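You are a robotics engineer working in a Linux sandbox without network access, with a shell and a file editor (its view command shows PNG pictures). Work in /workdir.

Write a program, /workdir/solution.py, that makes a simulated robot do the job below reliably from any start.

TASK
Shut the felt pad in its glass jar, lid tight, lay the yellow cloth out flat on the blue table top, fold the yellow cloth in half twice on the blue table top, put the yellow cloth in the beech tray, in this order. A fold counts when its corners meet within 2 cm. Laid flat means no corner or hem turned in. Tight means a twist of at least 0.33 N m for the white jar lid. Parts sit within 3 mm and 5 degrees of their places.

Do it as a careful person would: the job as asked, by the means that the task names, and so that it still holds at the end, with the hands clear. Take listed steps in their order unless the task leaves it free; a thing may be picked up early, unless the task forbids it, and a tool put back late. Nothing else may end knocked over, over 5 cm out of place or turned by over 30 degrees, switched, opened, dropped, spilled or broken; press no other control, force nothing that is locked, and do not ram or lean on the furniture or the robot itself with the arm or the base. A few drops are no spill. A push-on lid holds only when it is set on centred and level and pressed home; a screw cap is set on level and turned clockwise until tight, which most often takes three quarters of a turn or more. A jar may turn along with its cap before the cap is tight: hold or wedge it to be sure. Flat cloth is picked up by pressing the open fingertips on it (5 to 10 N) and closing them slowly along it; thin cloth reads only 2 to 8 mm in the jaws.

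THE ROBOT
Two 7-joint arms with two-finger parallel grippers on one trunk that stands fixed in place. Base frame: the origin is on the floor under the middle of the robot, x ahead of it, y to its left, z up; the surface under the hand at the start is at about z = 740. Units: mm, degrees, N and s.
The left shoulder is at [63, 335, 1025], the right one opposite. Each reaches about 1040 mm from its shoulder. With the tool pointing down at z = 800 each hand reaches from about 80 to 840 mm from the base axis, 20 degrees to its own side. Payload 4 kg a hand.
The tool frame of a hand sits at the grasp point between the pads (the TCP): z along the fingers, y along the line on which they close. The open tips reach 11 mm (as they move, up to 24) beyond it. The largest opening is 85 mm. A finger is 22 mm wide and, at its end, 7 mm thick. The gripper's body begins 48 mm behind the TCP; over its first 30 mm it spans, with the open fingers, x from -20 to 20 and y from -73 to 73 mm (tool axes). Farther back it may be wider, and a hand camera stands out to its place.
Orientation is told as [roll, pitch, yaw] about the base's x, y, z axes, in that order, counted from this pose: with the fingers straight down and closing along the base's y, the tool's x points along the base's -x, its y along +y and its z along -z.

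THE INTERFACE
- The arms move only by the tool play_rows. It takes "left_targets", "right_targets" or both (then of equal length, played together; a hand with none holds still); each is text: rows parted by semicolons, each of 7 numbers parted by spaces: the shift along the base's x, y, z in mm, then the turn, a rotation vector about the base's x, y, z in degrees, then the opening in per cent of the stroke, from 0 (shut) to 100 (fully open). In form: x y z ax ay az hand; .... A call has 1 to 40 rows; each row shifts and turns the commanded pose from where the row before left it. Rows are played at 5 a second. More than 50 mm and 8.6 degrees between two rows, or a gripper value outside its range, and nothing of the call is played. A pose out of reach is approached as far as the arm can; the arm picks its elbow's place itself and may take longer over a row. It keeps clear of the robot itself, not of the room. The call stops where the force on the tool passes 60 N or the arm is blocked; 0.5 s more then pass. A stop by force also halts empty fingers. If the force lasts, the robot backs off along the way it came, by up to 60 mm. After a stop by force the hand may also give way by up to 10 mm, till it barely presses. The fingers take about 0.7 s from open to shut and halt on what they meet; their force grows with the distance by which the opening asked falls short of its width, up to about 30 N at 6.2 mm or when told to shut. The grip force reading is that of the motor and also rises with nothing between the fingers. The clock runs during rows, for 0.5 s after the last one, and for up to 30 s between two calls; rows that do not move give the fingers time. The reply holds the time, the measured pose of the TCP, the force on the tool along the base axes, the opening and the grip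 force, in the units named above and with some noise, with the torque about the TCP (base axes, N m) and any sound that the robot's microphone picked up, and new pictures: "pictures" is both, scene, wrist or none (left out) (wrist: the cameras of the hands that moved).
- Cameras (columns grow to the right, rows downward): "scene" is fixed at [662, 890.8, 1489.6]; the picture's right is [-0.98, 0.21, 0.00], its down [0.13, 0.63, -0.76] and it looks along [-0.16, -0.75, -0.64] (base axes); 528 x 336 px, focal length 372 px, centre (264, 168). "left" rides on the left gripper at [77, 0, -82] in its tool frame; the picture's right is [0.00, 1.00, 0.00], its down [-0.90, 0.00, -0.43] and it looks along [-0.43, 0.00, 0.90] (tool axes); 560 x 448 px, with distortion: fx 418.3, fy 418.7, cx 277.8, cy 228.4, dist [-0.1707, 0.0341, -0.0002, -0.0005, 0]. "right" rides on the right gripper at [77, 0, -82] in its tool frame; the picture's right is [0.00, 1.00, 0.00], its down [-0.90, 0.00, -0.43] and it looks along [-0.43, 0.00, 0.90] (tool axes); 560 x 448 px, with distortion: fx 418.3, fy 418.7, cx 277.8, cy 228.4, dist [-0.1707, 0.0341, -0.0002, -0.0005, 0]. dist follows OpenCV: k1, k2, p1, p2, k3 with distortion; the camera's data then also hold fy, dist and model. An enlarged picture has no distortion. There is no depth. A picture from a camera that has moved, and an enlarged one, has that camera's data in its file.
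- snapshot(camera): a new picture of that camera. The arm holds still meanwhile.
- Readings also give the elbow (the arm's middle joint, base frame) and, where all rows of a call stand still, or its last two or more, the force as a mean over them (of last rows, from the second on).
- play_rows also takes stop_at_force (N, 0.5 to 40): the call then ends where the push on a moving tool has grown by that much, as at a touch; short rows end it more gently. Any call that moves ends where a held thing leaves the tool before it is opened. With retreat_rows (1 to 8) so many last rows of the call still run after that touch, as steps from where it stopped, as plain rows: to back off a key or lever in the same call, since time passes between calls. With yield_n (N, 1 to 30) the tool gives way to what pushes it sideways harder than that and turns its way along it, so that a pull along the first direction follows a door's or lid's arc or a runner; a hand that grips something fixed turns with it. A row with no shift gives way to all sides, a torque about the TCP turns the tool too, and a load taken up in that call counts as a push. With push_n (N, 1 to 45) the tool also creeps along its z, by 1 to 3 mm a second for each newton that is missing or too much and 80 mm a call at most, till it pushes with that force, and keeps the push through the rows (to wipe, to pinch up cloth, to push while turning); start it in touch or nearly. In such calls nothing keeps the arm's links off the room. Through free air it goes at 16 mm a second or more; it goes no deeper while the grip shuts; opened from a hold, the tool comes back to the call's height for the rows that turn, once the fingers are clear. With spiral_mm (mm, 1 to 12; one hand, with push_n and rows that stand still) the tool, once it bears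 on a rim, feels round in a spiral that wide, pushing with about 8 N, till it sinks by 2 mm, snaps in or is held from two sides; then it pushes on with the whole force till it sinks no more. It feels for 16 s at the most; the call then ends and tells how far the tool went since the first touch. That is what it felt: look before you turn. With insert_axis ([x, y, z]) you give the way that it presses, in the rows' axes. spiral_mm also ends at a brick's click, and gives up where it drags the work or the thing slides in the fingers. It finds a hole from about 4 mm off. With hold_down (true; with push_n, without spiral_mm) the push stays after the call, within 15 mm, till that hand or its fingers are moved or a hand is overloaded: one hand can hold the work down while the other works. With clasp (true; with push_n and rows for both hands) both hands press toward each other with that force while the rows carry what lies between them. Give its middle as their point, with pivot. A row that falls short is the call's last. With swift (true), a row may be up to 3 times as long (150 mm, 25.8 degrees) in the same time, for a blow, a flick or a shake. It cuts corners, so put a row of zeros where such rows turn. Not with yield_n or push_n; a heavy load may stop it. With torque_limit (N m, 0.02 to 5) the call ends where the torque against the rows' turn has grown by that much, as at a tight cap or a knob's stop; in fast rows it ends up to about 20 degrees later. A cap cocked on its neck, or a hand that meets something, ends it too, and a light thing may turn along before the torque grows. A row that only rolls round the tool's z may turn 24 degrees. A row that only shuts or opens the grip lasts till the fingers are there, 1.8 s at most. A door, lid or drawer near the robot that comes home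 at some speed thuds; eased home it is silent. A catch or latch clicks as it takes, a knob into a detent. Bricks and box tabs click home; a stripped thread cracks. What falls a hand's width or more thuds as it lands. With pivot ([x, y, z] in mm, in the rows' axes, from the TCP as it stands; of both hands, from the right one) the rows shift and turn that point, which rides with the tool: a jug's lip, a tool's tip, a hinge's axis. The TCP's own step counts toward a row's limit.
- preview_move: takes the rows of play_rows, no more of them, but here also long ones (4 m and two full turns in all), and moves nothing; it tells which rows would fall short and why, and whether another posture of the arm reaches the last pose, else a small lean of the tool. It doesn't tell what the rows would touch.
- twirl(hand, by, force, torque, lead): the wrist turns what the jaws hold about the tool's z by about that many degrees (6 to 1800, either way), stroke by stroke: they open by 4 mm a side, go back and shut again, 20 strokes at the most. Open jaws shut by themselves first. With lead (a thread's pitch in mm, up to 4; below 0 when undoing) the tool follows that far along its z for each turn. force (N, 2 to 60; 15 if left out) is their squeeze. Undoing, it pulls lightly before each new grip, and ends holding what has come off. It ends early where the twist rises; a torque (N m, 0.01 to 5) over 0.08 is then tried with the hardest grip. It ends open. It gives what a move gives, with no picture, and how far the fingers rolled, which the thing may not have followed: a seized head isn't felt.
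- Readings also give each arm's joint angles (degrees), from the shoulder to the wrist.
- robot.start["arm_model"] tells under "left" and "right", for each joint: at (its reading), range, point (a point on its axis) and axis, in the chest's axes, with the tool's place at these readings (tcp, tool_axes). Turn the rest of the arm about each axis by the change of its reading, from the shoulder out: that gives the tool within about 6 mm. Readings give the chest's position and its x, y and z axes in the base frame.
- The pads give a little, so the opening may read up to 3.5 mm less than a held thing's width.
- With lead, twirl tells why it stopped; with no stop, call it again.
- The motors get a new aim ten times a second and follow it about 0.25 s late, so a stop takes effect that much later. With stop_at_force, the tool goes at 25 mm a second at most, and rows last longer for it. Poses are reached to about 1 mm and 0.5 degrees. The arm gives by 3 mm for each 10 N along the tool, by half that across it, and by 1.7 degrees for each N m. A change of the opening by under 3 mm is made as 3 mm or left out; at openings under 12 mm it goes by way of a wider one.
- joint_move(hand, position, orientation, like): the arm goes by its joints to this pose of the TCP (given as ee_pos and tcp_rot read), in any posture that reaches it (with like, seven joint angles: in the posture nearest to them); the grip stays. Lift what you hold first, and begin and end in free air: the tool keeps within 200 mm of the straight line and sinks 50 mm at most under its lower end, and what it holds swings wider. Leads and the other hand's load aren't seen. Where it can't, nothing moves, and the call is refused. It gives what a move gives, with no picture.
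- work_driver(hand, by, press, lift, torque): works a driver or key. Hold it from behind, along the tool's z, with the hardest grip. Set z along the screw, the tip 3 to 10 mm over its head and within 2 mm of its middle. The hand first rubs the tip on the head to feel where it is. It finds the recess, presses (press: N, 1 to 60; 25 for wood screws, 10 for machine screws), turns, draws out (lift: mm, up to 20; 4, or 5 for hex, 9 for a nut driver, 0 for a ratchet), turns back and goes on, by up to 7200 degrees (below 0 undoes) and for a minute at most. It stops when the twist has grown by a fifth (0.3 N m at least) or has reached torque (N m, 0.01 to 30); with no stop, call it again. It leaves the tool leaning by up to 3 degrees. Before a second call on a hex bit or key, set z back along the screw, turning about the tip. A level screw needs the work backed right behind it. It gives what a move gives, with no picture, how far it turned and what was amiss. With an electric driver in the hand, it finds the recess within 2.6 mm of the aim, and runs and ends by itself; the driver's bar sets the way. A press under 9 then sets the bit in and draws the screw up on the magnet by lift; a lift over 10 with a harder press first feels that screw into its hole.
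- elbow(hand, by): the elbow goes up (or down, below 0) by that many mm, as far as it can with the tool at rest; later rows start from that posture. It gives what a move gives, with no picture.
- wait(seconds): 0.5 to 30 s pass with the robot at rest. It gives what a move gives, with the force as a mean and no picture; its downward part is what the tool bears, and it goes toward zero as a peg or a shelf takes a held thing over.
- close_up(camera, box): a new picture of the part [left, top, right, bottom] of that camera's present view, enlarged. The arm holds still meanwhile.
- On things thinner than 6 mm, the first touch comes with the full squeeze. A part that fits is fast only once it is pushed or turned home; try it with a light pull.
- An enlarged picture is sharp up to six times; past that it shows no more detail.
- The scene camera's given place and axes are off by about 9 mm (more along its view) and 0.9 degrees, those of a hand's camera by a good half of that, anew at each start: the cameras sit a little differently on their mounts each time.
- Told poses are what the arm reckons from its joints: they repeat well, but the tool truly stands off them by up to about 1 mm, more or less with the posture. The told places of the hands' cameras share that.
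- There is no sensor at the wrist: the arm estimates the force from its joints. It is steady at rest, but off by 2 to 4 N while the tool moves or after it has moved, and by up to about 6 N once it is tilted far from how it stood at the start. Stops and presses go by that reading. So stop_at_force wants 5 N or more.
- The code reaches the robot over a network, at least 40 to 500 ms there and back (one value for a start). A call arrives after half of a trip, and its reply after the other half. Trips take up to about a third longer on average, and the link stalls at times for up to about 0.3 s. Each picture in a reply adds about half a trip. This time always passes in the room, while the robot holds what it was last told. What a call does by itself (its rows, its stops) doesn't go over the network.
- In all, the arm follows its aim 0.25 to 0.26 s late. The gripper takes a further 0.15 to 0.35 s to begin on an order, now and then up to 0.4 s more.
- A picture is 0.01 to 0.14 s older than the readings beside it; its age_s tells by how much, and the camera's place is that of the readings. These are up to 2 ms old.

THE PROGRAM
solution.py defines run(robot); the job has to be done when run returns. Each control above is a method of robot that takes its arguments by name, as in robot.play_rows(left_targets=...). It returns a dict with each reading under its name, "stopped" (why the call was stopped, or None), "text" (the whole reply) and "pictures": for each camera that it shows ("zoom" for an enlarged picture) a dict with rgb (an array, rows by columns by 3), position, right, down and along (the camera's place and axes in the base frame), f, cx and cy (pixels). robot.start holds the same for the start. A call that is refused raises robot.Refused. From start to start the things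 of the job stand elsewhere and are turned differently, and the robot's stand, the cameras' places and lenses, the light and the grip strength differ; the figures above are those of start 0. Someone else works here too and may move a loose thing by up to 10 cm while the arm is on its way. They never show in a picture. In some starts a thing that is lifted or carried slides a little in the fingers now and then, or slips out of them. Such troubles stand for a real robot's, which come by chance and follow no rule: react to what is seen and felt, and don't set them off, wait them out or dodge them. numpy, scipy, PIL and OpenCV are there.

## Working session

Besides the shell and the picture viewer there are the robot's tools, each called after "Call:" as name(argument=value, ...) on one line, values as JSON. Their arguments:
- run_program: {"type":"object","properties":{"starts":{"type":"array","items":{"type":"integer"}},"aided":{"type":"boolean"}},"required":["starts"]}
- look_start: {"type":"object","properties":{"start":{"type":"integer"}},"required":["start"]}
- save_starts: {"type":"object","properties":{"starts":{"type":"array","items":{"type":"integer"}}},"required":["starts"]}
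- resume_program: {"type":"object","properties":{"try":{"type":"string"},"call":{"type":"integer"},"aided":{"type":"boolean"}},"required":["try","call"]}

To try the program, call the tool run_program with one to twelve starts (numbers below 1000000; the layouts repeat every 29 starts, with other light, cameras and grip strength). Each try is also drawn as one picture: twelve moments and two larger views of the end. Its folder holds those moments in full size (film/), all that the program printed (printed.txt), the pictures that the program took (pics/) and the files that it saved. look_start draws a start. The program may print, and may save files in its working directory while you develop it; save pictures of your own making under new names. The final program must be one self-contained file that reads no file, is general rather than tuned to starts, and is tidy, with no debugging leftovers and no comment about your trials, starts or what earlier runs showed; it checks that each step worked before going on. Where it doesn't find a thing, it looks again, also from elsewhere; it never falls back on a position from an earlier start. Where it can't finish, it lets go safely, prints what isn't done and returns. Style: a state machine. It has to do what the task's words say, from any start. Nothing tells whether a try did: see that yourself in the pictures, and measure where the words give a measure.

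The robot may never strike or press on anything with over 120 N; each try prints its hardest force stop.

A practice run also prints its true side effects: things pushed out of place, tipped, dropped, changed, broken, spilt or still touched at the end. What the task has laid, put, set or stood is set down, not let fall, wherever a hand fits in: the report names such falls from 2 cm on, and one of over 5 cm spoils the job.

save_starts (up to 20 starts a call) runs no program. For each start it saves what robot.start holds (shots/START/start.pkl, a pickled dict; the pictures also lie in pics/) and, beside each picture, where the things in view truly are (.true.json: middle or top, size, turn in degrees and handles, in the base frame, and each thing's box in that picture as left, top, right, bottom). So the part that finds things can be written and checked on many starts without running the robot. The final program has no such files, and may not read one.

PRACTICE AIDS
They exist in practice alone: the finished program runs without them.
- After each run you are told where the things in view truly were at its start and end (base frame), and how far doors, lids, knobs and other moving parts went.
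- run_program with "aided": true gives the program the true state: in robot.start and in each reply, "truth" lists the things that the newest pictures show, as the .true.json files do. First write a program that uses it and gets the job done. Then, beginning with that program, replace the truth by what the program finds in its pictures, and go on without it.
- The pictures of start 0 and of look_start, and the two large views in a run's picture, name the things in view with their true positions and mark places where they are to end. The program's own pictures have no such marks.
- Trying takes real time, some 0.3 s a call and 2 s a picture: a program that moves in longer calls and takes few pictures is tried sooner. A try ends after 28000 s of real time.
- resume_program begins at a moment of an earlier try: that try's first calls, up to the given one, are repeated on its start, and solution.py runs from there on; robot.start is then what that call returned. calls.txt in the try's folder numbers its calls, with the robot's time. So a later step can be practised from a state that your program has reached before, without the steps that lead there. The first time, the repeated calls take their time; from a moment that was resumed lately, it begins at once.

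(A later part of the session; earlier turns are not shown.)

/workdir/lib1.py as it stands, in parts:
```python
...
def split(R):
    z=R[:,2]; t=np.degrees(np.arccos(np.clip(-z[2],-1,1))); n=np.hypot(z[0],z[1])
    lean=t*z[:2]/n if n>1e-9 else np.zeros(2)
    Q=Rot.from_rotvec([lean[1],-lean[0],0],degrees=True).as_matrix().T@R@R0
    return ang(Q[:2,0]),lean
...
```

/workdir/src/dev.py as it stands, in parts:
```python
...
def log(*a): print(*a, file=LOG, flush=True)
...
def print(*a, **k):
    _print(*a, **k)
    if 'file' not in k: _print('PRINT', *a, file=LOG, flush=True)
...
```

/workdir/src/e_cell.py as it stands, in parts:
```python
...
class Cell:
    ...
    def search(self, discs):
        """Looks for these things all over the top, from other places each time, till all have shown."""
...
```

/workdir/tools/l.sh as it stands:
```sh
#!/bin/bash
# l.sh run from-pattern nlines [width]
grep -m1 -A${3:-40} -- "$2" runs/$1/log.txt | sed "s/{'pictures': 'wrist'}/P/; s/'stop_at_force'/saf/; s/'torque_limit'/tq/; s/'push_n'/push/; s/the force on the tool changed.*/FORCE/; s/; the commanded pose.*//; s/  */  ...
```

Call:
run_program(starts=[1,2,3,4,5,6,8,9,12,15,22,25], aided=true)

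```text
start 1: the program ran to its end; ended at 686 s after 213 calls; force stops 0; side effects: none; picture: runs/021_start1/film.png
truly, at the start (base frame, mm): glass jar middle [484.0, 370.0, 770.0], turned 10.0 degrees; felt pad middle [564.0, 238.0, 752.0], turned -35.0 degrees; white jar lid middle [613.0, 140.0, 747.0], turned 20.0 degrees; yellow cloth middle [601.0, -11.0, 762.0], its own corners [[583.0, 0.0, 741.0], [535.0, -122.0, 741.0], [710.0, -72.0, 741.0], [640.0, 126.0, 741.0]], 26% lying open; blue table top top [650.0, -90.0, 740.0], turned 90.0 degrees; cloth tray top [565.0, -375.0, 746.0], turned -89.0 degrees; beech tray middle [565.0, -375.0, 757.0], turned -89.0 degrees
truly, at the end (base frame, mm): glass jar middle [483.0, 367.0, 770.0], turned -88.0 degrees; white jar lid middle [483.0, 367.0, 796.0], turned 48.0 degrees; yellow cloth middle [519.0, -33.0, 747.0], its own corners [[457.0, -115.0, 746.0], [467.0, -123.0, 741.0], [438.0, -121.0, 741.0], [448.0, -119.0, 744.0]], 24% lying open; blue table top top [650.0, -90.0, 740.0], turned 90.0 degrees; cloth tray top [565.0, -375.0, 746.0], turned -89.0 degrees; beech tray middle [565.0, -375.0, 757.0], turned -89.0 degrees

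start 2: the program ran to its end; ended at 641 s after 208 calls; force stops 0; side effects: none; picture: runs/021_start2/film.png
truly, at the start (base frame, mm): glass jar middle [612.0, 187.0, 770.0], turned -160.0 degrees; felt pad middle [550.0, 278.0, 752.0], turned -2.0 degrees; white jar lid middle [770.0, 248.0, 747.0], turned 6.0 degrees; yellow cloth middle [717.0, 25.0, 761.0], its own corners [[686.0, 22.0, 741.0], [735.0, -98.0, 766.0], [781.0, -11.0, 741.0], [741.0, 164.0, 741.0]], 25% lying open; blue table top top [700.0, -90.0, 740.0], turned 90.0 degrees; cloth tray top [753.0, -402.0, 746.0], turned -69.0 degrees; beech tray middle [753.0, -402.0, 757.0], turned -69.0 degrees
truly, at the end (base frame, mm): glass jar middle [505.0, 371.0, 770.0], turned 112.0 degrees; white jar lid middle [505.0, 371.0, 796.0], turned 17.0 degrees; yellow cloth middle [758.0, 29.0, 748.0], its own corners [[713.0, -69.0, 748.0], [711.0, -76.0, 742.0], [585.0, 133.0, 741.0], [797.0, 202.0, 750.0]], 48% lying open; blue table top top [700.0, -90.0, 740.0], turned 90.0 degrees; cloth tray top [753.0, -402.0, 746.0], turned -69.0 degrees; beech tray middle [753.0, -402.0, 757.0], turned -69.0 degrees
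lid: the lid does not show where it was

start 3: the program ran to its end; ended at 684 s after 214 calls; force stops 0; side effects: none; picture: runs/021_start3/film.png
truly, at the start (base frame, mm): glass jar middle [612.0, 37.0, 770.0], turned 30.0 degrees; felt pad middle [754.0, 148.0, 752.0], turned -19.0 degrees; white jar lid middle [623.0, 242.0, 747.0], turned 144.0 degrees; yellow cloth middle [683.0, -120.0, 764.0], its own corners [[663.0, -126.0, 741.0], [650.0, -242.0, 741.0], [787.0, -109.0, 741.0], [732.0, 23.0, 749.0]], 22% lying open; blue table top top [700.0, -140.0, 740.0], turned 90.0 degrees; cloth tray top [734.0, -454.0, 746.0], turned -98.0 degrees
truly, at the end (base frame, mm): glass jar middle [503.0, 322.0, 770.0], turned -44.0 degrees; white jar lid middle [503.0, 322.0, 796.0], turned 144.0 degrees; yellow cloth middle [598.0, -26.0, 748.0], its own corners [[497.0, -98.0, 745.0], [529.0, -61.0, 745.0], [549.0, -37.0, 765.0], [562.0, -87.0, 743.0]], 25% lying open; blue table top top [700.0, -140.0, 740.0], turned 90.0 degrees; cloth tray top [734.0, -454.0, 746.0], turned -98.0 degrees; beech tray middle [734.0, -454.0, 757.0], turned -98.0 degrees

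start 4: the program ran to its end; ended at 692 s after 211 calls; force stops 0; side effects: none; picture: runs/021_start4/film.png
truly, at the start (base frame, mm): glass jar middle [828.0, -214.0, 770.0], turned 134.0 degrees; felt pad middle [524.0, -245.0, 752.0], turned -52.0 degrees; white jar lid middle [583.0, -157.0, 747.0], turned 114.0 degrees; yellow cloth middle [534.0, -504.0, 762.0], its own corners [[517.0, -490.0, 741.0], [434.0, -565.0, 741.0], [632.0, -595.0, 741.0], [637.0, -448.0, 741.0]], 25% lying open; cloth tray top [343.0, -748.0, 746.0], turned -141.0 degrees; beech tray middle [343.0, -748.0, 757.0], turned -141.0 degrees
truly, at the end (base frame, mm): glass jar middle [689.0, -20.0, 770.0], turned 51.0 degrees; white jar lid middle [689.0, -20.0, 796.0], turned 111.0 degrees; yellow cloth middle [520.0, -325.0, 746.0], its own corners [[393.0, -287.0, 743.0], [375.0, -296.0, 748.0], [475.0, -409.0, 741.0], [501.0, -287.0, 743.0]], 27% lying open; blue table top top [502.0, -488.0, 740.0], turned 45.0 degrees; cloth tray top [343.0, -748.0, 746.0], turned -141.0 degrees; beech tray middle [343.0, -748.0, 757.0], turned -141.0 degrees

start 5: the program ran to its end; ended at 603 s after 189 calls; force stops 0; side effects: none; picture: runs/021_start5/film.png
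truly, at the start (base frame, mm): glass jar middle [706.0, 251.0, 770.0], turned 171.0 degrees; felt pad middle [463.0, 374.0, 752.0], turned -146.0 degrees; white jar lid middle [563.0, 424.0, 747.0], turned -58.0 degrees; yellow cloth middle [631.0, 142.0, 766.0], its own corners [[628.0, 128.0, 741.0], [583.0, 27.0, 741.0], [718.0, 101.0, 741.0], [662.0, 266.0, 741.0]], 19% lying open; blue table top top [600.0, 10.0, 740.0], turned 90.0 degrees; cloth tray top [596.0, -304.0, 746.0], turned -117.0 degrees; beech tray middle [596.0, -304.0, 757.0], turned -117.0 degrees
truly, at the end (base frame, mm): glass jar middle [760.0, 460.0, 770.0], turned 103.0 degrees; white jar lid middle [760.0, 460.0, 796.0], turned 6.0 degrees; yellow cloth middle [600.0, -308.0, 755.0], its own corners [[554.0, -242.0, 752.0], [557.0, -237.0, 759.0], [576.0, -205.0, 752.0], [565.0, -205.0, 748.0]], 22% lying open; blue table top top [600.0, 10.0, 740.0], turned 90.0 degrees; cloth tray top [596.0, -304.0, 746.0], turned -117.0 degrees; short maple divider middle [315.0, 692.0, 769.0], turned -90.0 degrees; short maple divider middle [315.0, 722.0, 769.0], turned -90.0 degrees; short maple divider middle [315.0, 752.0, 769.0], turned -90.0 degrees; short maple divider middle [315.0, 782.0, 769.0], turned -90.0 degrees; red wedge middle [469.0, 785.0, 752.0], turned -90.0 degrees; slotted holder middle [315.0, 782.0, 750.0], turned -90.0 degrees; short maple divider middle [315.0, 812.0, 769.0], turned -90.0 degrees
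The job is done.

start 6: the program ran to its end; ended at 671 s after 216 calls; force stops 0; side effects: none; picture: runs/021_start6/film.png
truly, at the start (base frame, mm): glass jar middle [513.0, 202.0, 770.0], turned -173.0 degrees; felt pad middle [548.0, 94.0, 752.0], turned -114.0 degrees; white jar lid middle [616.0, 199.0, 747.0], turned -53.0 degrees; yellow cloth middle [709.0, -32.0, 762.0], its own corners [[690.0, -24.0, 741.0], [634.0, -136.0, 741.0], [815.0, -52.0, 742.0], [799.0, 54.0, 741.0]], 26% lying open; blue table top top [650.0, -140.0, 740.0], turned 90.0 degrees; cloth tray top [630.0, -443.0, 746.0], turned -77.0 degrees; beech tray middle [630.0, -443.0, 757.0], turned -77.0 degrees
truly, at the end (base frame, mm): glass jar middle [446.0, 333.0, 770.0], turned 103.0 degrees; white jar lid middle [446.0, 333.0, 796.0], turned -59.0 degrees; yellow cloth middle [626.0, -438.0, 759.0], its own corners [[618.0, -326.0, 747.0], [551.0, -394.0, 750.0], [526.0, -390.0, 747.0], [590.0, -372.0, 747.0]], 23% lying open; blue table top top [650.0, -140.0, 740.0], turned 90.0 degrees; cloth tray top [630.0, -443.0, 746.0], turned -77.0 degrees
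The job is done.

start 8: the program ran to its end; ended at 34 s after 12 calls; force stops 0; side effects: none; picture: runs/021_start8/film.png
truly, at the start (base frame, mm): glass jar middle [503.0, 168.0, 770.0], turned 101.0 degrees; felt pad middle [654.0, 223.0, 752.0], turned 84.0 degrees; white jar lid middle [718.0, 323.0, 747.0], turned -39.0 degrees; yellow cloth middle [637.0, -18.0, 764.0], its own corners [[617.0, -7.0, 741.0], [516.0, -67.0, 741.0], [696.0, -61.0, 747.0], [750.0, 44.0, 741.0]], 23% lying open; blue table top top [650.0, -40.0, 740.0], turned 90.0 degrees; cloth tray top [702.0, -265.0, 746.0], turned -65.0 degrees
truly, at the end (base frame, mm): glass jar middle [503.0, 168.0, 770.0], turned 101.0 degrees; felt pad middle [654.0, 223.0, 752.0], turned 84.0 degrees; white jar lid middle [718.0, 323.0, 747.0], turned -39.0 degrees; yellow cloth middle [637.0, -18.0, 764.0], its own corners [[617.0, -7.0, 741.0], [516.0, -67.0, 741.0], [696.0, -61.0, 747.0], [750.0, 44.0, 741.0]], 23% lying open; blue table top top [650.0, -40.0, 740.0], turned 90.0 degrees; cloth tray top [702.0, -265.0, 746.0], turned -65.0 degrees
search: a place can't be looked at
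search: a place can't be looked at
search: a place can't be looked at
search: a place can't be looked at
search: a place can't be looked at
search: a place can't be looked at
search: a place can't be looked at
search: a place can't be looked at
Not done: the pad is not in the jar; the lid is not tight; the cloth has not lain flat; the cloth is not folded twice; the cloth is not in the tray

start 9: the program ran to its end; ended at 652 s after 219 calls; force stops 0; side effects: none; picture: runs/021_start9/film.png
truly, at the start (base frame, mm): glass jar middle [516.0, 445.0, 770.0], turned 24.0 degrees; felt pad middle [665.0, 145.0, 752.0], turned 83.0 degrees; white jar lid middle [362.0, 306.0, 747.0], turned 32.0 degrees; yellow cloth middle [572.0, 25.0, 762.0], its own corners [[542.0, 28.0, 741.0], [528.0, -99.0, 741.0], [668.0, 9.0, 741.0], [634.0, 173.0, 741.0]], 27% lying open; cloth tray top [582.0, -290.0, 746.0], turned -109.0 degrees; beech tray middle [582.0, -290.0, 757.0], turned -109.0 degrees
truly, at the end (base frame, mm): glass jar middle [356.0, 469.0, 770.0], turned -66.0 degrees; white jar lid middle [356.0, 469.0, 796.0], turned 63.0 degrees; yellow cloth middle [551.0, 107.0, 741.0], its own corners [[375.0, 286.0, 751.0], [372.0, -61.0, 756.0], [737.0, -72.0, 745.0], [728.0, 260.0, 741.0]], 99% lying open; blue table top top [550.0, 10.0, 740.0], turned 90.0 degrees; cloth tray top [582.0, -290.0, 746.0], turned -109.0 degrees; beech tray middle [582.0, -290.0, 757.0], turned -109.0 degrees
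flatten: the fingers caught no cloth

start 12: the program ran to its end; ended at 558 s after 184 calls; force stops 0; side effects: none; picture: runs/021_start12/film.png
truly, at the start (base frame, mm): glass jar middle [572.0, 220.0, 770.0], turned -133.0 degrees; felt pad middle [762.0, 183.0, 752.0], turned 13.0 degrees; white jar lid middle [748.0, 341.0, 747.0], turned -163.0 degrees; yellow cloth middle [641.0, -7.0, 765.0], its own corners [[626.0, 0.0, 741.0], [569.0, -110.0, 741.0], [728.0, -46.0, 741.0], [718.0, 99.0, 741.0]], 20% lying open; cloth tray top [691.0, -350.0, 746.0], turned -69.0 degrees
truly, at the end (base frame, mm): glass jar middle [500.0, 429.0, 770.0], turned 141.0 degrees; white jar lid middle [500.0, 429.0, 796.0], turned -169.0 degrees; yellow cloth middle [690.0, -364.0, 762.0], its own corners [[611.0, -375.0, 747.0], [612.0, -300.0, 747.0], [593.0, -281.0, 747.0], [630.0, -290.0, 767.0]], 21% lying open; blue table top top [700.0, -40.0, 740.0], turned 90.0 degrees; cloth tray top [691.0, -350.0, 746.0], turned -69.0 degrees
The job is done.

start 15: the program ran to its end; ended at 215 s after 80 calls; force stops 0; side effects: none; picture: runs/021_start15/film.png
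truly, at the start (base frame, mm): glass jar middle [159.0, 629.0, 770.0], turned 78.0 degrees; felt pad middle [351.0, 616.0, 752.0], turned -75.0 degrees; white jar lid middle [333.0, 722.0, 747.0], turned -162.0 degrees; yellow cloth middle [565.0, 472.0, 767.0], its own corners [[554.0, 461.0, 741.0], [570.0, 348.0, 741.0], [662.0, 471.0, 741.0], [575.0, 584.0, 743.0]], 19% lying open; cloth tray top [827.0, 309.0, 746.0], turned -56.0 degrees; short maple divider middle [-90.0, 747.0, 769.0], turned -45.0 degrees; red wedge middle [-47.0, 922.0, 752.0], turned -45.0 degrees; short maple divider middle [-111.0, 769.0, 769.0], turned -45.0 degrees; short maple divider middle [-132.0, 790.0, 769.0], turned -45.0 degrees; short maple divider middle [-153.0, 811.0, 769.0], turned -45.0 degrees
truly, at the end (base frame, mm): glass jar middle [159.0, 629.0, 770.0], turned 78.0 degrees; felt pad middle [351.0, 616.0, 752.0], turned -75.0 degrees; white jar lid middle [333.0, 722.0, 747.0], turned -162.0 degrees; yellow cloth middle [605.0, 459.0, 752.0], its own corners [[486.0, 567.0, 741.0], [568.0, 323.0, 743.0], [664.0, 598.0, 741.0], [590.0, 310.0, 741.0]], 29% lying open; blue table top top [594.0, 467.0, 740.0], turned 135.0 degrees; cloth tray top [827.0, 309.0, 746.0], turned -56.0 degrees
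Not done: the pad is not in the jar; the lid is not tight; the cloth has not lain flat; the cloth is not folded twice; the cloth is not in the tray

start 22: the program ran to its end; ended at 657 s after 194 calls; force stops 0; side effects: none; picture: runs/021_start22/film.png
truly, at the start (base frame, mm): glass jar middle [807.0, -257.0, 770.0], turned 23.0 degrees; felt pad middle [638.0, -222.0, 752.0], turned 146.0 degrees; white jar lid middle [573.0, -348.0, 747.0], turned -24.0 degrees; yellow cloth middle [555.0, -550.0, 768.0], its own corners [[563.0, -530.0, 741.0], [435.0, -508.0, 741.0], [547.0, -660.0, 775.0], [704.0, -529.0, 763.0]], 21% lying open; blue table top top [573.0, -559.0, 740.0], turned 45.0 degrees; cloth tray top [400.0, -677.0, 746.0], turned -122.0 degrees; beech tray middle [400.0, -677.0, 757.0], turned -122.0 degrees
truly, at the end (base frame, mm): glass jar middle [768.0, -99.0, 770.0], turned -61.0 degrees; felt pad middle [769.0, -100.0, 758.0], turned 57.0 degrees; white jar lid middle [768.0, -99.0, 796.0], turned -10.0 degrees; yellow cloth middle [594.0, -282.0, 753.0], its own corners [[548.0, -232.0, 747.0], [483.0, -384.0, 741.0], [706.0, -190.0, 745.0], [677.0, -289.0, 741.0]], 34% lying open; blue table top top [573.0, -559.0, 740.0], turned 45.0 degrees; cloth tray top [400.0, -677.0, 746.0], turned -122.0 degrees; beech tray middle [400.0, -677.0, 757.0], turned -122.0 degrees
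flatten: a hand fell short of its aim
flatten: a hand fell short of its aim

start 25: the program ran to its end; ended at 659 s after 201 calls; force stops 0; side effects: none; picture: runs/021_start25/film.png
truly, at the start (base frame, mm): glass jar middle [502.0, 249.0, 770.0], turned 66.0 degrees; felt pad middle [769.0, 145.0, 752.0], turned 118.0 degrees; white jar lid middle [513.0, 352.0, 747.0], turned 101.0 degrees; yellow cloth middle [663.0, 54.0, 765.0], its own corners [[645.0, 51.0, 741.0], [613.0, -58.0, 741.0], [743.0, 5.0, 741.0], [687.0, 207.0, 741.0]], 20% lying open; blue table top top [600.0, -40.0, 740.0], turned 90.0 degrees; cloth tray top [613.0, -296.0, 746.0], turned -124.0 degrees; beech tray middle [613.0, -296.0, 757.0], turned -124.0 degrees
truly, at the end (base frame, mm): glass jar middle [406.0, 422.0, 770.0], turned -5.0 degrees; white jar lid middle [406.0, 422.0, 796.0], turned 77.0 degrees; yellow cloth middle [616.0, -308.0, 759.0], its own corners [[600.0, -169.0, 750.0], [547.0, -322.0, 747.0], [636.0, -256.0, 756.0], [599.0, -203.0, 762.0]], 24% lying open; blue table top top [600.0, -40.0, 740.0], turned 90.0 degrees; cloth tray top [613.0, -296.0, 746.0], turned -124.0 degrees; short maple divider middle [315.0, 642.0, 769.0], turned -90.0 degrees; short maple divider middle [315.0, 672.0, 769.0], turned -90.0 degrees; short maple divider middle [315.0, 702.0, 769.0], turned -90.0 degrees; short maple divider middle [315.0, 732.0, 769.0], turned -90.0 degrees; red wedge middle [469.0, 735.0, 752.0], turned -90.0 degrees; slotted holder middle [315.0, 732.0, 750.0], turned -90.0 degrees; short maple divider middle [315.0, 762.0, 769.0], turned -90.0 degrees; short maple divider middle [315.0, 792.0, 769.0], turned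 -90.0 degrees; short maple divider middle [315.0, 822.0, 769.0], turned -90.0 degrees
pad: the pad does not show where it was
The job is done.
```

```bash
cd /workdir; cat > tools/sum.py <<'E'
import sys,glob,re,pickle,numpy as np
from scipy.spatial.distance import pdist
# compact story of the cloth part of each run
for d in sorted(sum([glob.glob(f'/workdir/runs/{a}*' if 'start' not in a else f'/workdir/runs/{a}') for a in sys.argv[1:]],[]),key=lambda d:int(d.split('start')[1])):
    out=[]; state=''
    for l in open(d+'/log.txt'):
        if l.startswith('STATE'):
            s=l.split()[1]
            if s!=state and s not in('begin','calibrate','stand_jar'): out.append(f"<{s[:6]} {float(l.split()[3][2:]):.0f}>")
            state=s
        elif 'LOOK' in l:
            m=re.search(r'share ([\d.]+).*flat (\w+).*miss (\S+)',l); t=re.search(r'q (\[\[.*\]\])',l)
            o=f"{float(m[1]):.2f}"+('F' if m[2]=='True' else '')
            if t and state!='flatten':
                q=np.array(eval(t[1]),float); D=np.sort(pdist(q[:,:2]))
                o+=f"(est {m[3]} true {D[0]:.0f},{D[1]:.0f})" if state=='second_fold' else f"(est {m[3]} true max {D[-1]:.0f})"
            out.append(o)
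        elif 'PLAN' in l:
            m=re.search(r'fold (\w+) span (\d+)->([\d.]+) cost (\d+) turn (\S+) way (\S+)',l)
            out.append(f"[{'FOLD ' if m[1]=='True' else ''}{m[2]}{'S' if float(m[3]) else ''} t{m[5]} w{m[6]}]")
        elif l.startswith('PRINT'): out.append('!'+l[6:].strip()[:60]+'!')
        elif 'left the tool' in l and out[-1]!='LOST': out.append('LOST')
        elif l.startswith('Traceback'): out.append('EXC')
    print(d.split('/')[-1][:3],d.split('start')[1],' '.join(out))
E
python tools/sum.py 021
```

```text
021 1 <search 16> <pad 71> <lid 102> <tighte 153> <park 213> <flatte 213> 0.26 [114S t0 w90] 0.83 [300 t-7 w-90] 0.97 [327 t-0 w90] 0.90 [334 t3 w-90] 0.92 [332 t0 w90] 0.92 [330 t1 w-90] 0.95 [331 t0 w90] 0.96 [328 t-0 w-90] 0.98F [FOLD 333 t0 w90] <second 633> 0.51(est 8 true 13,65) [FOLD 168 t85 w90] <stow 686>
021 2 <search 16> <pad 67> <lid 90> !lid: the lid does not show where it was! <search 100> <pad 118> <lid 118> <tighte 166> <park 224> <flatte 243> 0.25 [188S t17 w90] 0.72 [265 t-63 w-90] 0.75 [330 t22 w90] 0.98 [329 t-0 w-90] 0.93 [307 t0 w90] 1.00F [FOLD 333 t-0 w90] <second 524> 0.46(est 19 true 23,62) [FOLD 149 t86 w90] <stow 592> 0.30(est 95 true max 241) <flatte 601> 0.30 [170S t-0 w90]
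021 3 <search 16> <pad 68> <lid 98> <tighte 169> <park 232> <flatte 252> 0.21 [174S t9 w-90] 0.64 [316 t-50 w90] 0.93 [345 t7 w-90] 0.93 [333 t0 w90] 0.96 [348 t-1 w-90] 0.95 [324 t1 w90] 0.91 [348 t2 w-90] 0.97F [FOLD 354 t0 w90] <second 622> 0.46(est 21 true 36,49) [FOLD 138 t88 w90] <stow 684>
021 4 <search 17> <pad 94> <lid 124> <tighte 195> <park 251> <flatte 270> 0.24 [115S t-55 w-180] 0.33 [287 t-5 w-180] 0.26 [261 t6 w-180] 0.32 [251 t32 w0] 0.50 [264 t56 w-180] 0.89 [320 t4 w0] 0.99F [FOLD 337 t0 w0] <second 636> 0.50(est 8 true 84,86) [FOLD 166 t93 w-180] <stow 692>
021 5 <search 17> <pad 88> <lid 117> <tighte 189> <park 250> <flatte 268> 0.20 [120S t28 w90] 0.44 [137 t-37 w-180] 0.65 [324 t-1 w-90] 0.90 [330 t0 w90] 1.01F [FOLD 336 t0 w90] <second 501> 0.46(est 20 true 34,36) [FOLD 150 t-89 w90] <stow 553> 0.23(est 19 true max 58) [0 t-31 w-116] 0.23(est 11 true max 43) !The job is done.!
021 6 <search 16> <pad 68> <lid 104> <tighte 150> <park 212> <flatte 231> 0.26 [107S t-1 w-90] 0.61 [318 t12 w90] 0.94 [329 t2 w-90] 0.94 [320 t1 w90] 0.92 [331 t-0 w-90] 0.94 [332 t-0 w90] 1.00F [FOLD 337 t0 w90] <second 564> 0.51(est 5 true 22,41) [FOLD 169 t-89 w90] <stow 625> 0.23(est 17 true max 33) [0 t16 w-78] 0.24(est 31 true max 112) !The job is done.!
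021 8 <search 17> !search: a place can't be looked at! !search: a place can't be looked at! !search: a place can't be looked at! !search: a place can't be looked at! !search: a place can't be looked at! !search: a place can't be looked at! !search: a place can't be looked at! !search: a place can't be looked at! !Not done: the pad is not in the jar; the lid is not tight; t!
021 9 <search 16> <pad 68> <free_t 68> 0.27(est None true max 292) [0 t-33 w90] <search 106> <pad 122> <lid 148> <tighte 205> <park 253> <flatte 271> 0.26 [153S t-26 w-90] 0.28 [259 t5 w-90] 0.28 [267 t-1 w-90] 0.34 [269 t14 w-90] !flatten: the fingers caught no cloth! 0.32 [187S t64 w90] 0.37 [247 t-22 w-180] 0.77 [294 t89 w90] 0.95 [327 t-1 w-90] 0.90 [335 t-0 w90]
021 12 <search 16> <pad 66> <lid 95> <tighte 143> <park 202> <flatte 221> 0.20 [126S t17 w90] 0.62 [299 t-23 w-180] 0.85 [347 t75 w90] 0.95 [350 t-1 w-90] 0.97F [FOLD 354 t-0 w90] <second 456> 0.46(est 17 true 41,50) [FOLD 142 t87 w90] <stow 508> 0.23(est 11 true max 50) [0 t-64 w-159] 0.23(est 46 true max 96) !The job is done.!
021 15 <search 13> <free_t 41> 0.19(est None true max 236) [0 t133 w90] <search 77> <free_t 86> 0.30(est None true max 232) [0 t-69 w90] <search 118> <free_t 127> 0.24(est None true max 285) [0 t-31 w90] <search 161> <free_t 170> 0.27(est None true max 279) [0 t-4 w90] <search 202> !Not done: the pad is not in the jar; the lid is not tight; t!
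021 22 <search 17> <pad 87> <lid 119> <tighte 167> <park 224> <flatte 244> 0.21 [167S t-33 w-180] 0.48 [262 t42 w0] 0.80 [213 t-10 w-180] 0.72 [179 t3 w0] 0.73 [281S t-65 w0] !flatten: a hand fell short of its aim! 0.73 [0 t-108 w-180] 0.34 [311 t84 w0] 0.47 [322 t-5 w0] !flatten: a hand fell short of its aim! 0.47 [315 t-5 w0]
021 25 <search 17> <pad 71> !pad: the pad does not show where it was! <search 107> <pad 122> <lid 154> <tighte 220> <park 281> <flatte 301> 0.20 [124S t40 w90] 0.48 [196 t92 w90] 0.50 [290 t101 w90] 0.85 [350 t2 w-90] 0.97F [FOLD 351 t-0 w90] <second 538> 0.46(est 19 true 9,68) [FOLD 140 t-89 w90] <stow 614> 0.28(est 35 true max 102) [0 t-30 w-124] 0.25(est 26 true max 162) !The job is done.!
```

```bash
cd /workdir; C=5 W=310 python tools/show.py 021_start1:1 021_start6:1:8 021_start3:2:6
```

```text
(no output)
```

View /workdir/out/m.png

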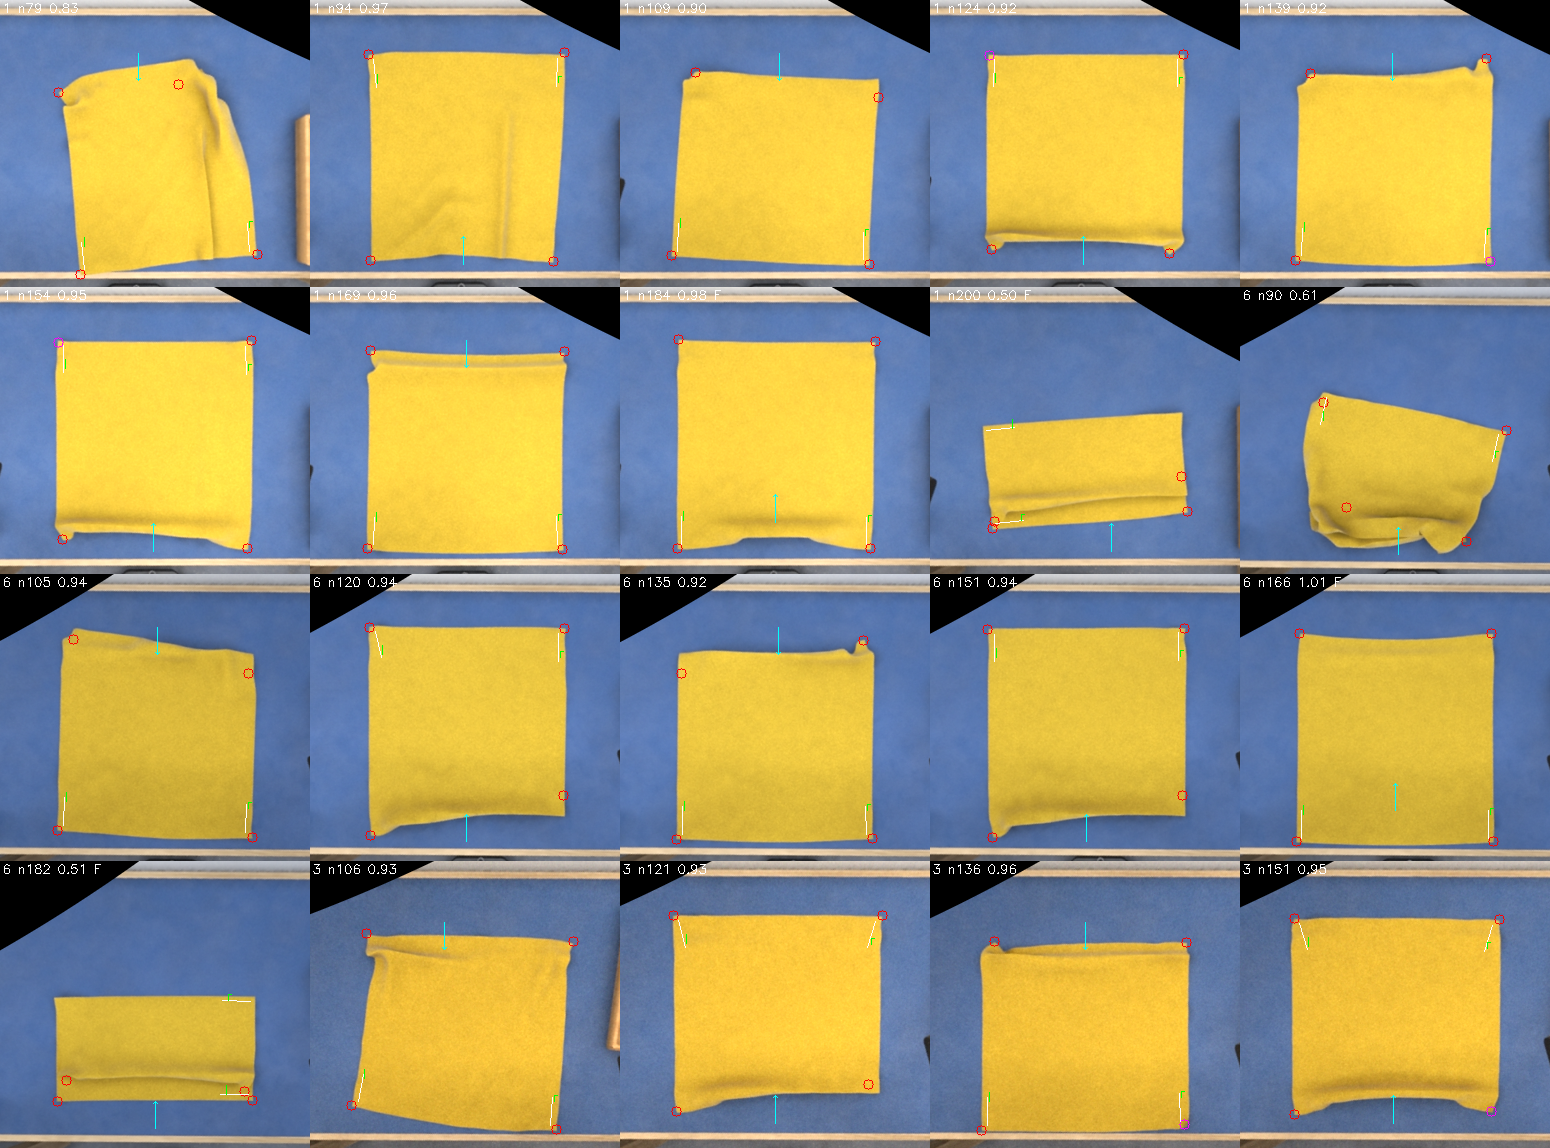

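```bash
cd /workdir; cat src/explib.py src/exp2.py | cut -c1-260
```

```text
def look(A,T,side,xy,tag,height=600):
    a=azimuth(side,xy); cam=at(xy-ray(a)*170,TOP+height)
    P=[Pose(cam,a,ray(a)*t) for t in (32,38,44,50)]; P=T.first(side,[p.shifted(-p.axes@np.array([77,0,-82.])) for p in P])
    A.go({side:[Step(P,gap=85)]},pictures='both')
    return tcloth(A.robot,tag)
def touching(xy,heading,gap,z=TOP+1):
    out=[]
    for t in sorted(np.arange(-45,46,7.5),key=abs):
        P=Pose(at(xy,0),heading,ray(heading)*t); out.append(replace(P,p=at(xy,z+11*np.sin(np.radians(abs(t))))-P.axes[:,2]*tip_length(gap)))
    return out
def hovering(side,p,heading,away):
    r=ray(azimuth(side,p))
    return [Pose(p,heading,r*a-away*b) for a in (0,10,-12,20,30,40,50,60) for b in (0,12,24)]
def held(T,mid,angle,sep,z,rel,gap=None):
    e=ray(angle); ch={}
    for s,k in(('left',-1),('right',1)):
        xy=mid+k*e*sep/2
        ch[s]=hovering(s,at(xy,z),angle+rel[s],k*e) if gap is None else touching(xy,angle+rel[s],gap,z)
    return T.pair(ch)
def pinch2(A,T,P,dirs,w,push=7):
    A.go({s:[Step(P[s].raised(90),gap=w),Step(P[s].raised(15))] for s in P})
    A.play({s:[Step(P[s].raised(4),speed=60)] for s in P},stop_at_force=8)
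    A.play({s:[Step(rows=3)] for s in P},push_n=push)
    A.play({s:[Step(A.pose(s).shifted(at(dirs[s]*(w-14)/2,tip_length(14)-tip_length(w))),gap=14,rows=6,ramp=True),Step(gap=0,rows=2)] for s in P},push_n=push,pictures='wrist')
def release(A,T,outs,w,press,extra=0):
    A.play({s:[Step(rows=4)] for s in outs},push_n=press)
    A.play({s:[Step(A.pose(s).shifted(at(outs[s]*w/2,tip_length(w)-24)),gap=w,rows=6,ramp=True),Step(A.pose(s).shifted(at(outs[s]*(w/2+extra),tip_length(w)-24)),rows=2)] for s in outs},push_n=press)
    A.play({s:[Step(A.pose(s).raised(90))] for s in outs},pictures='wrist')
def park(A): A.play({'right':[Step(rest_pose('right'))],'left':[Step(A.pose('left').raised(100))]})
def table_of(robot):
    for k,v in json.load(open('/workdir/tools/layouts.json'))[str(START%29)].items(): robot.truth.setdefault(k,v)
    return true_table(robot)
def look(A,T,side,xy,tag,height=600):
    a=azimuth(side,xy); cam=at(xy-ray(a)*170,TOP+height)
    for tilt in (32,38,44,50):
        P=Pose(cam,a,ray(a)*tilt); P=P.shifted(-P.axes@np.array([77,0,-82.]))
        if T.allows(side,P): break
    A.go({side:[Step(P,gap=85)]},pictures='both')
    return tcloth(A.robot,tag)
def pinch_pose(T,side,xy,close,w):
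    best=None
    for h in (bearing(close)+90,bearing(close)-90):
        t=ray(h) if ray(h)@ray(azimuth(side,xy))>0 else -ray(h)
        P=T.reach(side,at(xy,TOP+26),h,t,most=45)
        if P is None: continue
        z=P.axes[:,2]; tl=np.radians(norm(P.lean))
        P=replace(P,p=at(xy,TOP+1+11*np.sin(tl))-z*tip_length(w))
        cost=norm(P.lean)+abs(wrap(h-azimuth(side,xy)))*0.1
        if T.allows(side,P) and (best is None or cost<best[0]): best=(cost,P)
def pinch(A,T,spots,w,push=7):
    P={}
    for s,(xy,d) in spots.items():
        for k in (0,20,-20,45,-45,70,-70,90):
            dd=ray(bearing(d)+k); P[s]=pinch_pose(T,s,xy,dd,w)
            if P[s]: spots[s]=(xy,dd); break
    A.go({s:[Step(P[s].raised(90),gap=w),Step(P[s].raised(15))] for s in P})
    A.play({s:[Step(P[s].raised(2),speed=60)] for s in P},stop_at_force=8)
    A.play({s:[Step(rows=3)] for s in P},push_n=push)
    A.play({s:[Step(A.pose(s).shifted(at(spots[s][1]*(w-14)/2,tip_length(14)-tip_length(w))),gap=14,rows=6,ramp=True),Step(gap=0,rows=2)] for s in P},push_n=push,pictures='wrist')
    return all(A.gap(s)>1.3 for s in P)
def release(A,T,outs,w,press,extra=0):
    A.play({s:[Step(rows=4)] for s in outs},push_n=press)
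    A.play({s:[Step(A.pose(s).shifted(at(outs[s]*w/2,tip_length(w)-24)),gap=w,rows=6,ramp=True),Step(A.pose(s).shifted(at(outs[s]*(w/2+extra),tip_length(w)-24)),rows=2)] for s in outs},push_n=press)
    A.play({s:[Step(A.pose(s).raised(90))] for s in outs},pictures='wrist')
def flat_pose(T,s,xy,z,h):
    t=ray(h) if ray(h)@ray(azimuth(s,xy))>0 else -ray(h)
    P=T.reach(s,at(xy,z),h)
    if P is None: raise Trouble(f'no pose {s} {xy} {z} {h}')
    return P
def park(A): A.play({'right':[Step(rest_pose('right'))],'left':[Step(A.pose('left').raised(100))]})
def run(robot):
    robot=Spy(robot); A=Arms(robot)
    for k,v in json.load(open('/workdir/tools/layouts.json'))[str(START%29)].items(): robot.truth.setdefault(k,v)
    T=true_table(robot); V=bearing(T.v)
    i=(START//29)%12; ang=(0,45,90)[i%3]; w=(50,62)[i//3%2]; inset=(-3,7)[i//6]
    log('PARAM',ang,w,inset)
    for s in SIDES: A.swing(s,rest_pose(s))
    uc=-135; zone=T.point(uc,-30); out={'left':-T.u,'right':T.u}
    p=np.array(robot.truth['glass jar']['centre'][:2]); a=flat_pose(T,'left',p,790,0); b=replace(a,p=at(T.point(-470,150),791))
    A.play({'left':[Step(a.raised(100),gap=80),Step(a),Step(gap=50,rows=3),Step(a.raised(100)),Step(b.raised(100)),Step(b),Step(gap=80,rows=3),Step(b.raised(100))]})
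    def corners(q,pair,ang,w,inset):
        a,b=sorted(pair,key=lambda k:T.local(q[k])[0]); o2={}
        for s,k,o in(('left',a,b),('right',b,a)):
            n=(2*k-o)%4; e=unit(q[o][:2]-q[k][:2]); f=unit(q[n][:2]-q[k][:2]); f=unit(f-e*(e@f)); c=q[k][:2]
            o2[s]={0:(c+e*(inset+w/2)+f*9,e),90:(c+f*(inset+w/2)+e*9,f),45:(c+unit(e+f)*(inset+4+w/2),unit(e+f))}[ang]
        return o2
    def carry(sep,H,*pts):
        return {s:[Step(flat_pose(T,s,T.point(uc,v)+out[s]*sep/2,z,H[s]),speed=sp) for v,z,sp in pts] for s in SIDES}
    def stretch(H,sep0,v):
        A.play({s:[Step(A.pose(s).raised(60))] for s in SIDES})
        A.play(carry(sep0,H,(v,1170,230)))
        A.play(carry(420,H,(v,1170,14)),stop_at_force=5,pictures='scene')
        sep=norm(A.pose('left').p-A.pose('right').p)-3; log('sep',sep); return sep
    H={s:V for s in SIDES}
    q,op=look(A,T,'left',zone,'look0')
    # first lay, sequential pinches
    for s,k in(('left',2),('right',1)):
        for ww in (45,60,70):
            d=unit(q[:,:2].mean(0)-q[k][:2])
            if pinch(A,T,{s:(q[k][:2]+d*(ww/2+8),d)},ww): break
            A.play({s:[Step(A.pose(s).raised(60))]},pictures='wrist'); q,_=tcloth(robot)
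        if s=='left':
            p=A.pose(s); A.go({s:[Step(p.raised(40)),Step(T.reach(s,p.p+at(-T.u*110,60),p.heading))]},pictures='scene'); q,_=tcloth(robot)
    sep=stretch(H,220,190)
    A.play(carry(sep,H,(190,1130,120),(-165,790,150),(-195,767,60)))
    release(A,T,out,50,4,10); park(A)
    for it in range(4):
        q,op=look(A,T,'left',zone,f'look{it+1}')
        fold=op>0.95 and it>0
        away=not fold and it%2==0
        pair=max([(k,(k+1)%4) for k in range(4)],key=lambda p:sum(T.local(q[k])[1] for k in p)*(1 if away else -1))
        sp=corners(q,pair,ang,w,inset)
        if not pinch(A,T,sp,w):
            log('FAILED PINCH'); release(A,T,{s:-sp[s][1] for s in SIDES},w,4); park(A); continue
        H={s:A.pose(s).heading for s in SIDES}; P={s:A.pose(s) for s in SIDES}
        ed=P['right'].p[:2]-P['left'].p[:2]; turn=wrap(bearing(T.u)-bearing(ed)); H={s:H[s]+turn for s in SIDES}
        outs={s:-ray(bearing(sp[s][1])+turn) for s in SIDES}
        other=[k for k in range(4) if k not in pair]
        f=left_of(unit(ed)); mid=(P['left'].p[:2]+P['right'].p[:2])/2
        L=abs((q[other,:2].mean(0)-mid)@f); e0=abs((q[list(pair),:2].mean(0)-mid)@f); log('L',L,e0,'sep0',norm(ed))
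        if fold:
            sep=norm(ed); A.play({s:[Step(A.pose(s).raised(60))] for s in SIDES})
            A.play(carry(sep,H,(-100,1100,230),(-250,1170,200),(-250,960,200),(-80,800,200),(-205+L,785,150)),pictures='scene'); tcloth(robot,'flipped')
            A.play(carry(sep,H,(-205+L*.6,890,150),(-205+L*.4,890,150),(-205+e0+25,795,150),(-205+e0,769,60)),pictures='scene'); tcloth(robot,'folded, held')
            release(A,T,outs,w,4); park(A); look(A,T,'left',zone,'fold1'); return
        sep=stretch(H,norm(ed)-10,-250 if away else 190)
        if away: A.play(carry(sep,H,(-250,960,200),(-80,800,200),(140,790,150),(175-e0,767,60)),pictures='scene')
        else: A.play(carry(sep,H,(190,1130,120),(-175+e0,790,150),(-205+e0,767,60)),pictures='scene')
        release(A,T,outs,w,4,5); park(A)
```

```bash
cd /workdir; tools/l.sh 021_start6 "share 0.94" 31 230 | sed "s/ h-\?[0-9]* l/ l/g; s/Mz[^ ]* //g"
```

```text
 LOOK share 0.940 whole True flat False sides [366. 350. 338. 347.] miss None TRUE open 0.92 top 759.0 q [[449, 176, 741], [437, -176, 741], [734, -168, 741], [794, 149, 741]] sides [352, 297, 322, 346] diag 446,482
[105] Nones close_up _look<flatten {'camera': 'right', 'box': [88, 2, 445, 371]}
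 PLAN fold False span 329->0.0 cost 68 turn 2 way -90 edge [-128 163] l[-296 -151] cl87 tilt0 r[31 -164] cl89 tilt0
[106] 343.8s 13r travel<pinch |l [483.2 165.5 855.5] l[0 0] F[0.9 0.6 0. ] gap 50.4/0 |r [471. -165.3 855.6] l[0 0] F[-1. 1. 0.] gap 50.0/0
[107] 345.1s 3r pinch<lay_down |l [483.5 164. 773.8] l[0 0] F[1.4 0.9 0.2] gap 50.4/0 |r [471.8 -164.6 773.1] l[0 0] F[-1. -0.7 -0.1] gap 50.0/0
[108] 347.6s 9r pinch<lay_down {push: 8.0} |l [483.5 163.5 763. ] l[0 0] F[-1.2 2.1 8.7] gap 50.8/2 |r [472.3 -164.1 762.4] l[0 0] F[-2.6 -1.3 7.6] gap 50.4/2
[109] 354.6s 8r pinch<lay_down {push: 8.0} |l [502.3 162.1 766.5] l[0 -1] F[-0.1 0.6 8. ] gap 2.8/6 |r [491.2 -164. 765.7] l[0 0] F[-1. -1.4 6.8] gap 2.8/6
[110] 358.2s 11r follow<lay_down |l [537.4 169.3 1148.5] l[0 0] F[0.9 1. -0.7] gap 2.8/6 |r [539.2 -159.8 1147.7] l[0 0] F[0.9 0.4 -1.2] gap 2.8/5
[111] 361.5s 9r follow<lay_down |l [847.9 161.2 1145.1] l[48 -1] F[2. -0.7 -1. ] gap 2.8/6 |r [849.1 -167.6 1144.9] l[48 1] F[-2.9 -0.5 -2.6] gap 2.8/5
[112] 362.9s wait lay_down<spread_out {'seconds': 0.8}
[113] 367.8s 17r follow<lay_down |l [505.7 159.9 801.6] l[0 0] F[1.2 1.3 -0.5] gap 2.8/6 |r [507. -169.2 802. ] l[0 0] F[0. 1.4 0. ] gap 2.8/5
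[114] 369.0s 3r follow<lay_down |l [497.3 159.6 769.6] l[0 0] F[0.1 -0.3 2.3] gap 2.8/6 |r [497.5 -169. 768.6] l[0 0] F[-0.8 1.6 1.4] gap 2.8/5
[115] 370.5s 4r release<lay_down {push: 4.0} |l [496.7 159.3 768.2] l[0 0] F[0.9 0. 2. ] gap 2.8/6 |r [498.2 -168.9 766.8] l[0 0] F[-0.9 1.8 2.2] gap 2.8/5
[116] 372.8s 8r release<lay_down {push: 4.0} |l [472.7 160. 763.5] l[0 0] F[1.7 0.4 3.6] gap 50.0/0 |r [472.6 -170.1 763.2] l[0 0] F[0.2 -0.2 3.7] gap 50.0/1
[117] 374.8s 3r release<lay_down |l [471.7 160.3 851.2] l[0 0] F[0.2 0.7 0.2] gap 50.0/0 |r [473. -170.4 851.7] l[0 0] F[-1.9 0.5 -0.9] gap 49.6/0
STATE flatten n=117 t=374.8 real=697
[118] 377.7s 10r travel<look |l [415.4 502.1 1059.7] l[0 0] F[0.3 -0.6 0.3] gap 85.2/0
[119] 380.9s 13r travel<look P |r [528.4 -62.4 1245.9] l[24 14] F[-2.2 -0.8 -0.3] gap 85.2/0
 LOOK share 0.940 whole True flat False sides [339. 353. 378. 353.] miss None TRUE open 0.95 top 759.0 q [[440, 168, 741], [514, -179, 741], [816, -180, 741], [816, 173, 741]] sides [354, 302, 353, 376] diag 512,463
[120] Nones close_up _look<flatten {'camera': 'right', 'box': [85, 0, 457, 358]}
 PLAN fold False span 320->0.0 cost 52 turn 1 way 90 edge [-128 -224] l[-283 114] cl-77 tilt16 r[36 109] cl-92 tilt16
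[121] 387.8s 22r travel<pinch |l [786. 151.9 857.7] l[4 -16] F[0.8 0.6 0.3] gap 50.4/0 |r [780.8 -164.4 858.6] l[1 16] F[-0.8 1.3 -0.9] gap 50.4/0
[122] 389.7s 3r pinch<lay_down |l [786.1 151.2 777.1] l[4 -16] F[1. 1. 0.7] gap 50.4/0 |r [781.4 -164.1 775.3] l[1 16] F[-1.2 0. 0.3] gap 50.4/0
[123] 392.2s 9r pinch<lay_down {push: 8.0} |l [787.7 151.2 765.5] l[4 -16] F[-1.4 -0.1 7.6] gap 50.8/2 |r [782. -163.9 763.2] l[1 16] F[-1.7 -1.1 6.9] gap 50.8/2
[124] 399.3s 8r pinch<lay_down {push: 8.0} |l [770.9 147.8 768.8] l[4 -15] F[2.3 0.6 7.9] gap 5.2/6 |r [765. -163.9 766.4] l[1 16] F[-1.1 0.2 7.4] gap 2.8/9
[125] 402.5s 12r follow<lay_down |l [538.9 154.4 1146. ] l[0 0] F[0.1 -0.1 0.7] gap 2.4/40 |r [537.9 -144.9 1146.3] l[0 0] F[-0.5 -1.1 -1.2] gap 2.8/9
[126] 404.1s 5r follow<lay_down |l [391.2 144.6 1152.5] l[0 0] F[1.9 0.7 -0.2] gap 2.4/40 |r [389.5 -154.6 1152.7] l[0 0] F[-0.4 1.9 0.1] gap 2.8/9
[127] 405.6s wait lay_down<spread_out {'seconds': 0.8}
[128] 411.3s 20r follow<lay_down |l [742.2 145.5 802.3] l[0 0] F[0.6 1.1 1.2] gap 2.4/40 |r [740.1 -153. 801.9] l[0 0] F[0.1 0.3 -0.2] gap 2.8/9
[129] 412.7s 3r follow<lay_down |l [750.9 144.8 771.8] l[0 0] F[-1.5 1.4 3.9] gap 2.4/40 |r [749. -153.4 769.9] l[0 0] F[-1.5 0.6 1.5] gap 2.8/10
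[130] 414.1s 4r release<lay_down {push: 4.0} |l [750.6 145.1 771.8] l[0 0] F[-0.6 0.8 3.9] gap 2.4/39 |r [749.2 -153.1 769.3] l[0 0] F[-1.8 0. 3.5] gap 2.8/9
[131] 416.2s 8r release<lay_down {push: 4.0} |l [773.4 153.6 765.2] l[0 0] F[0.9 1.4 2. ] gap 49.6/0 |r [771.5 -154.6 762.7] l[0 0] F[-2.3 0. 2.5] gap 50.0/0
```

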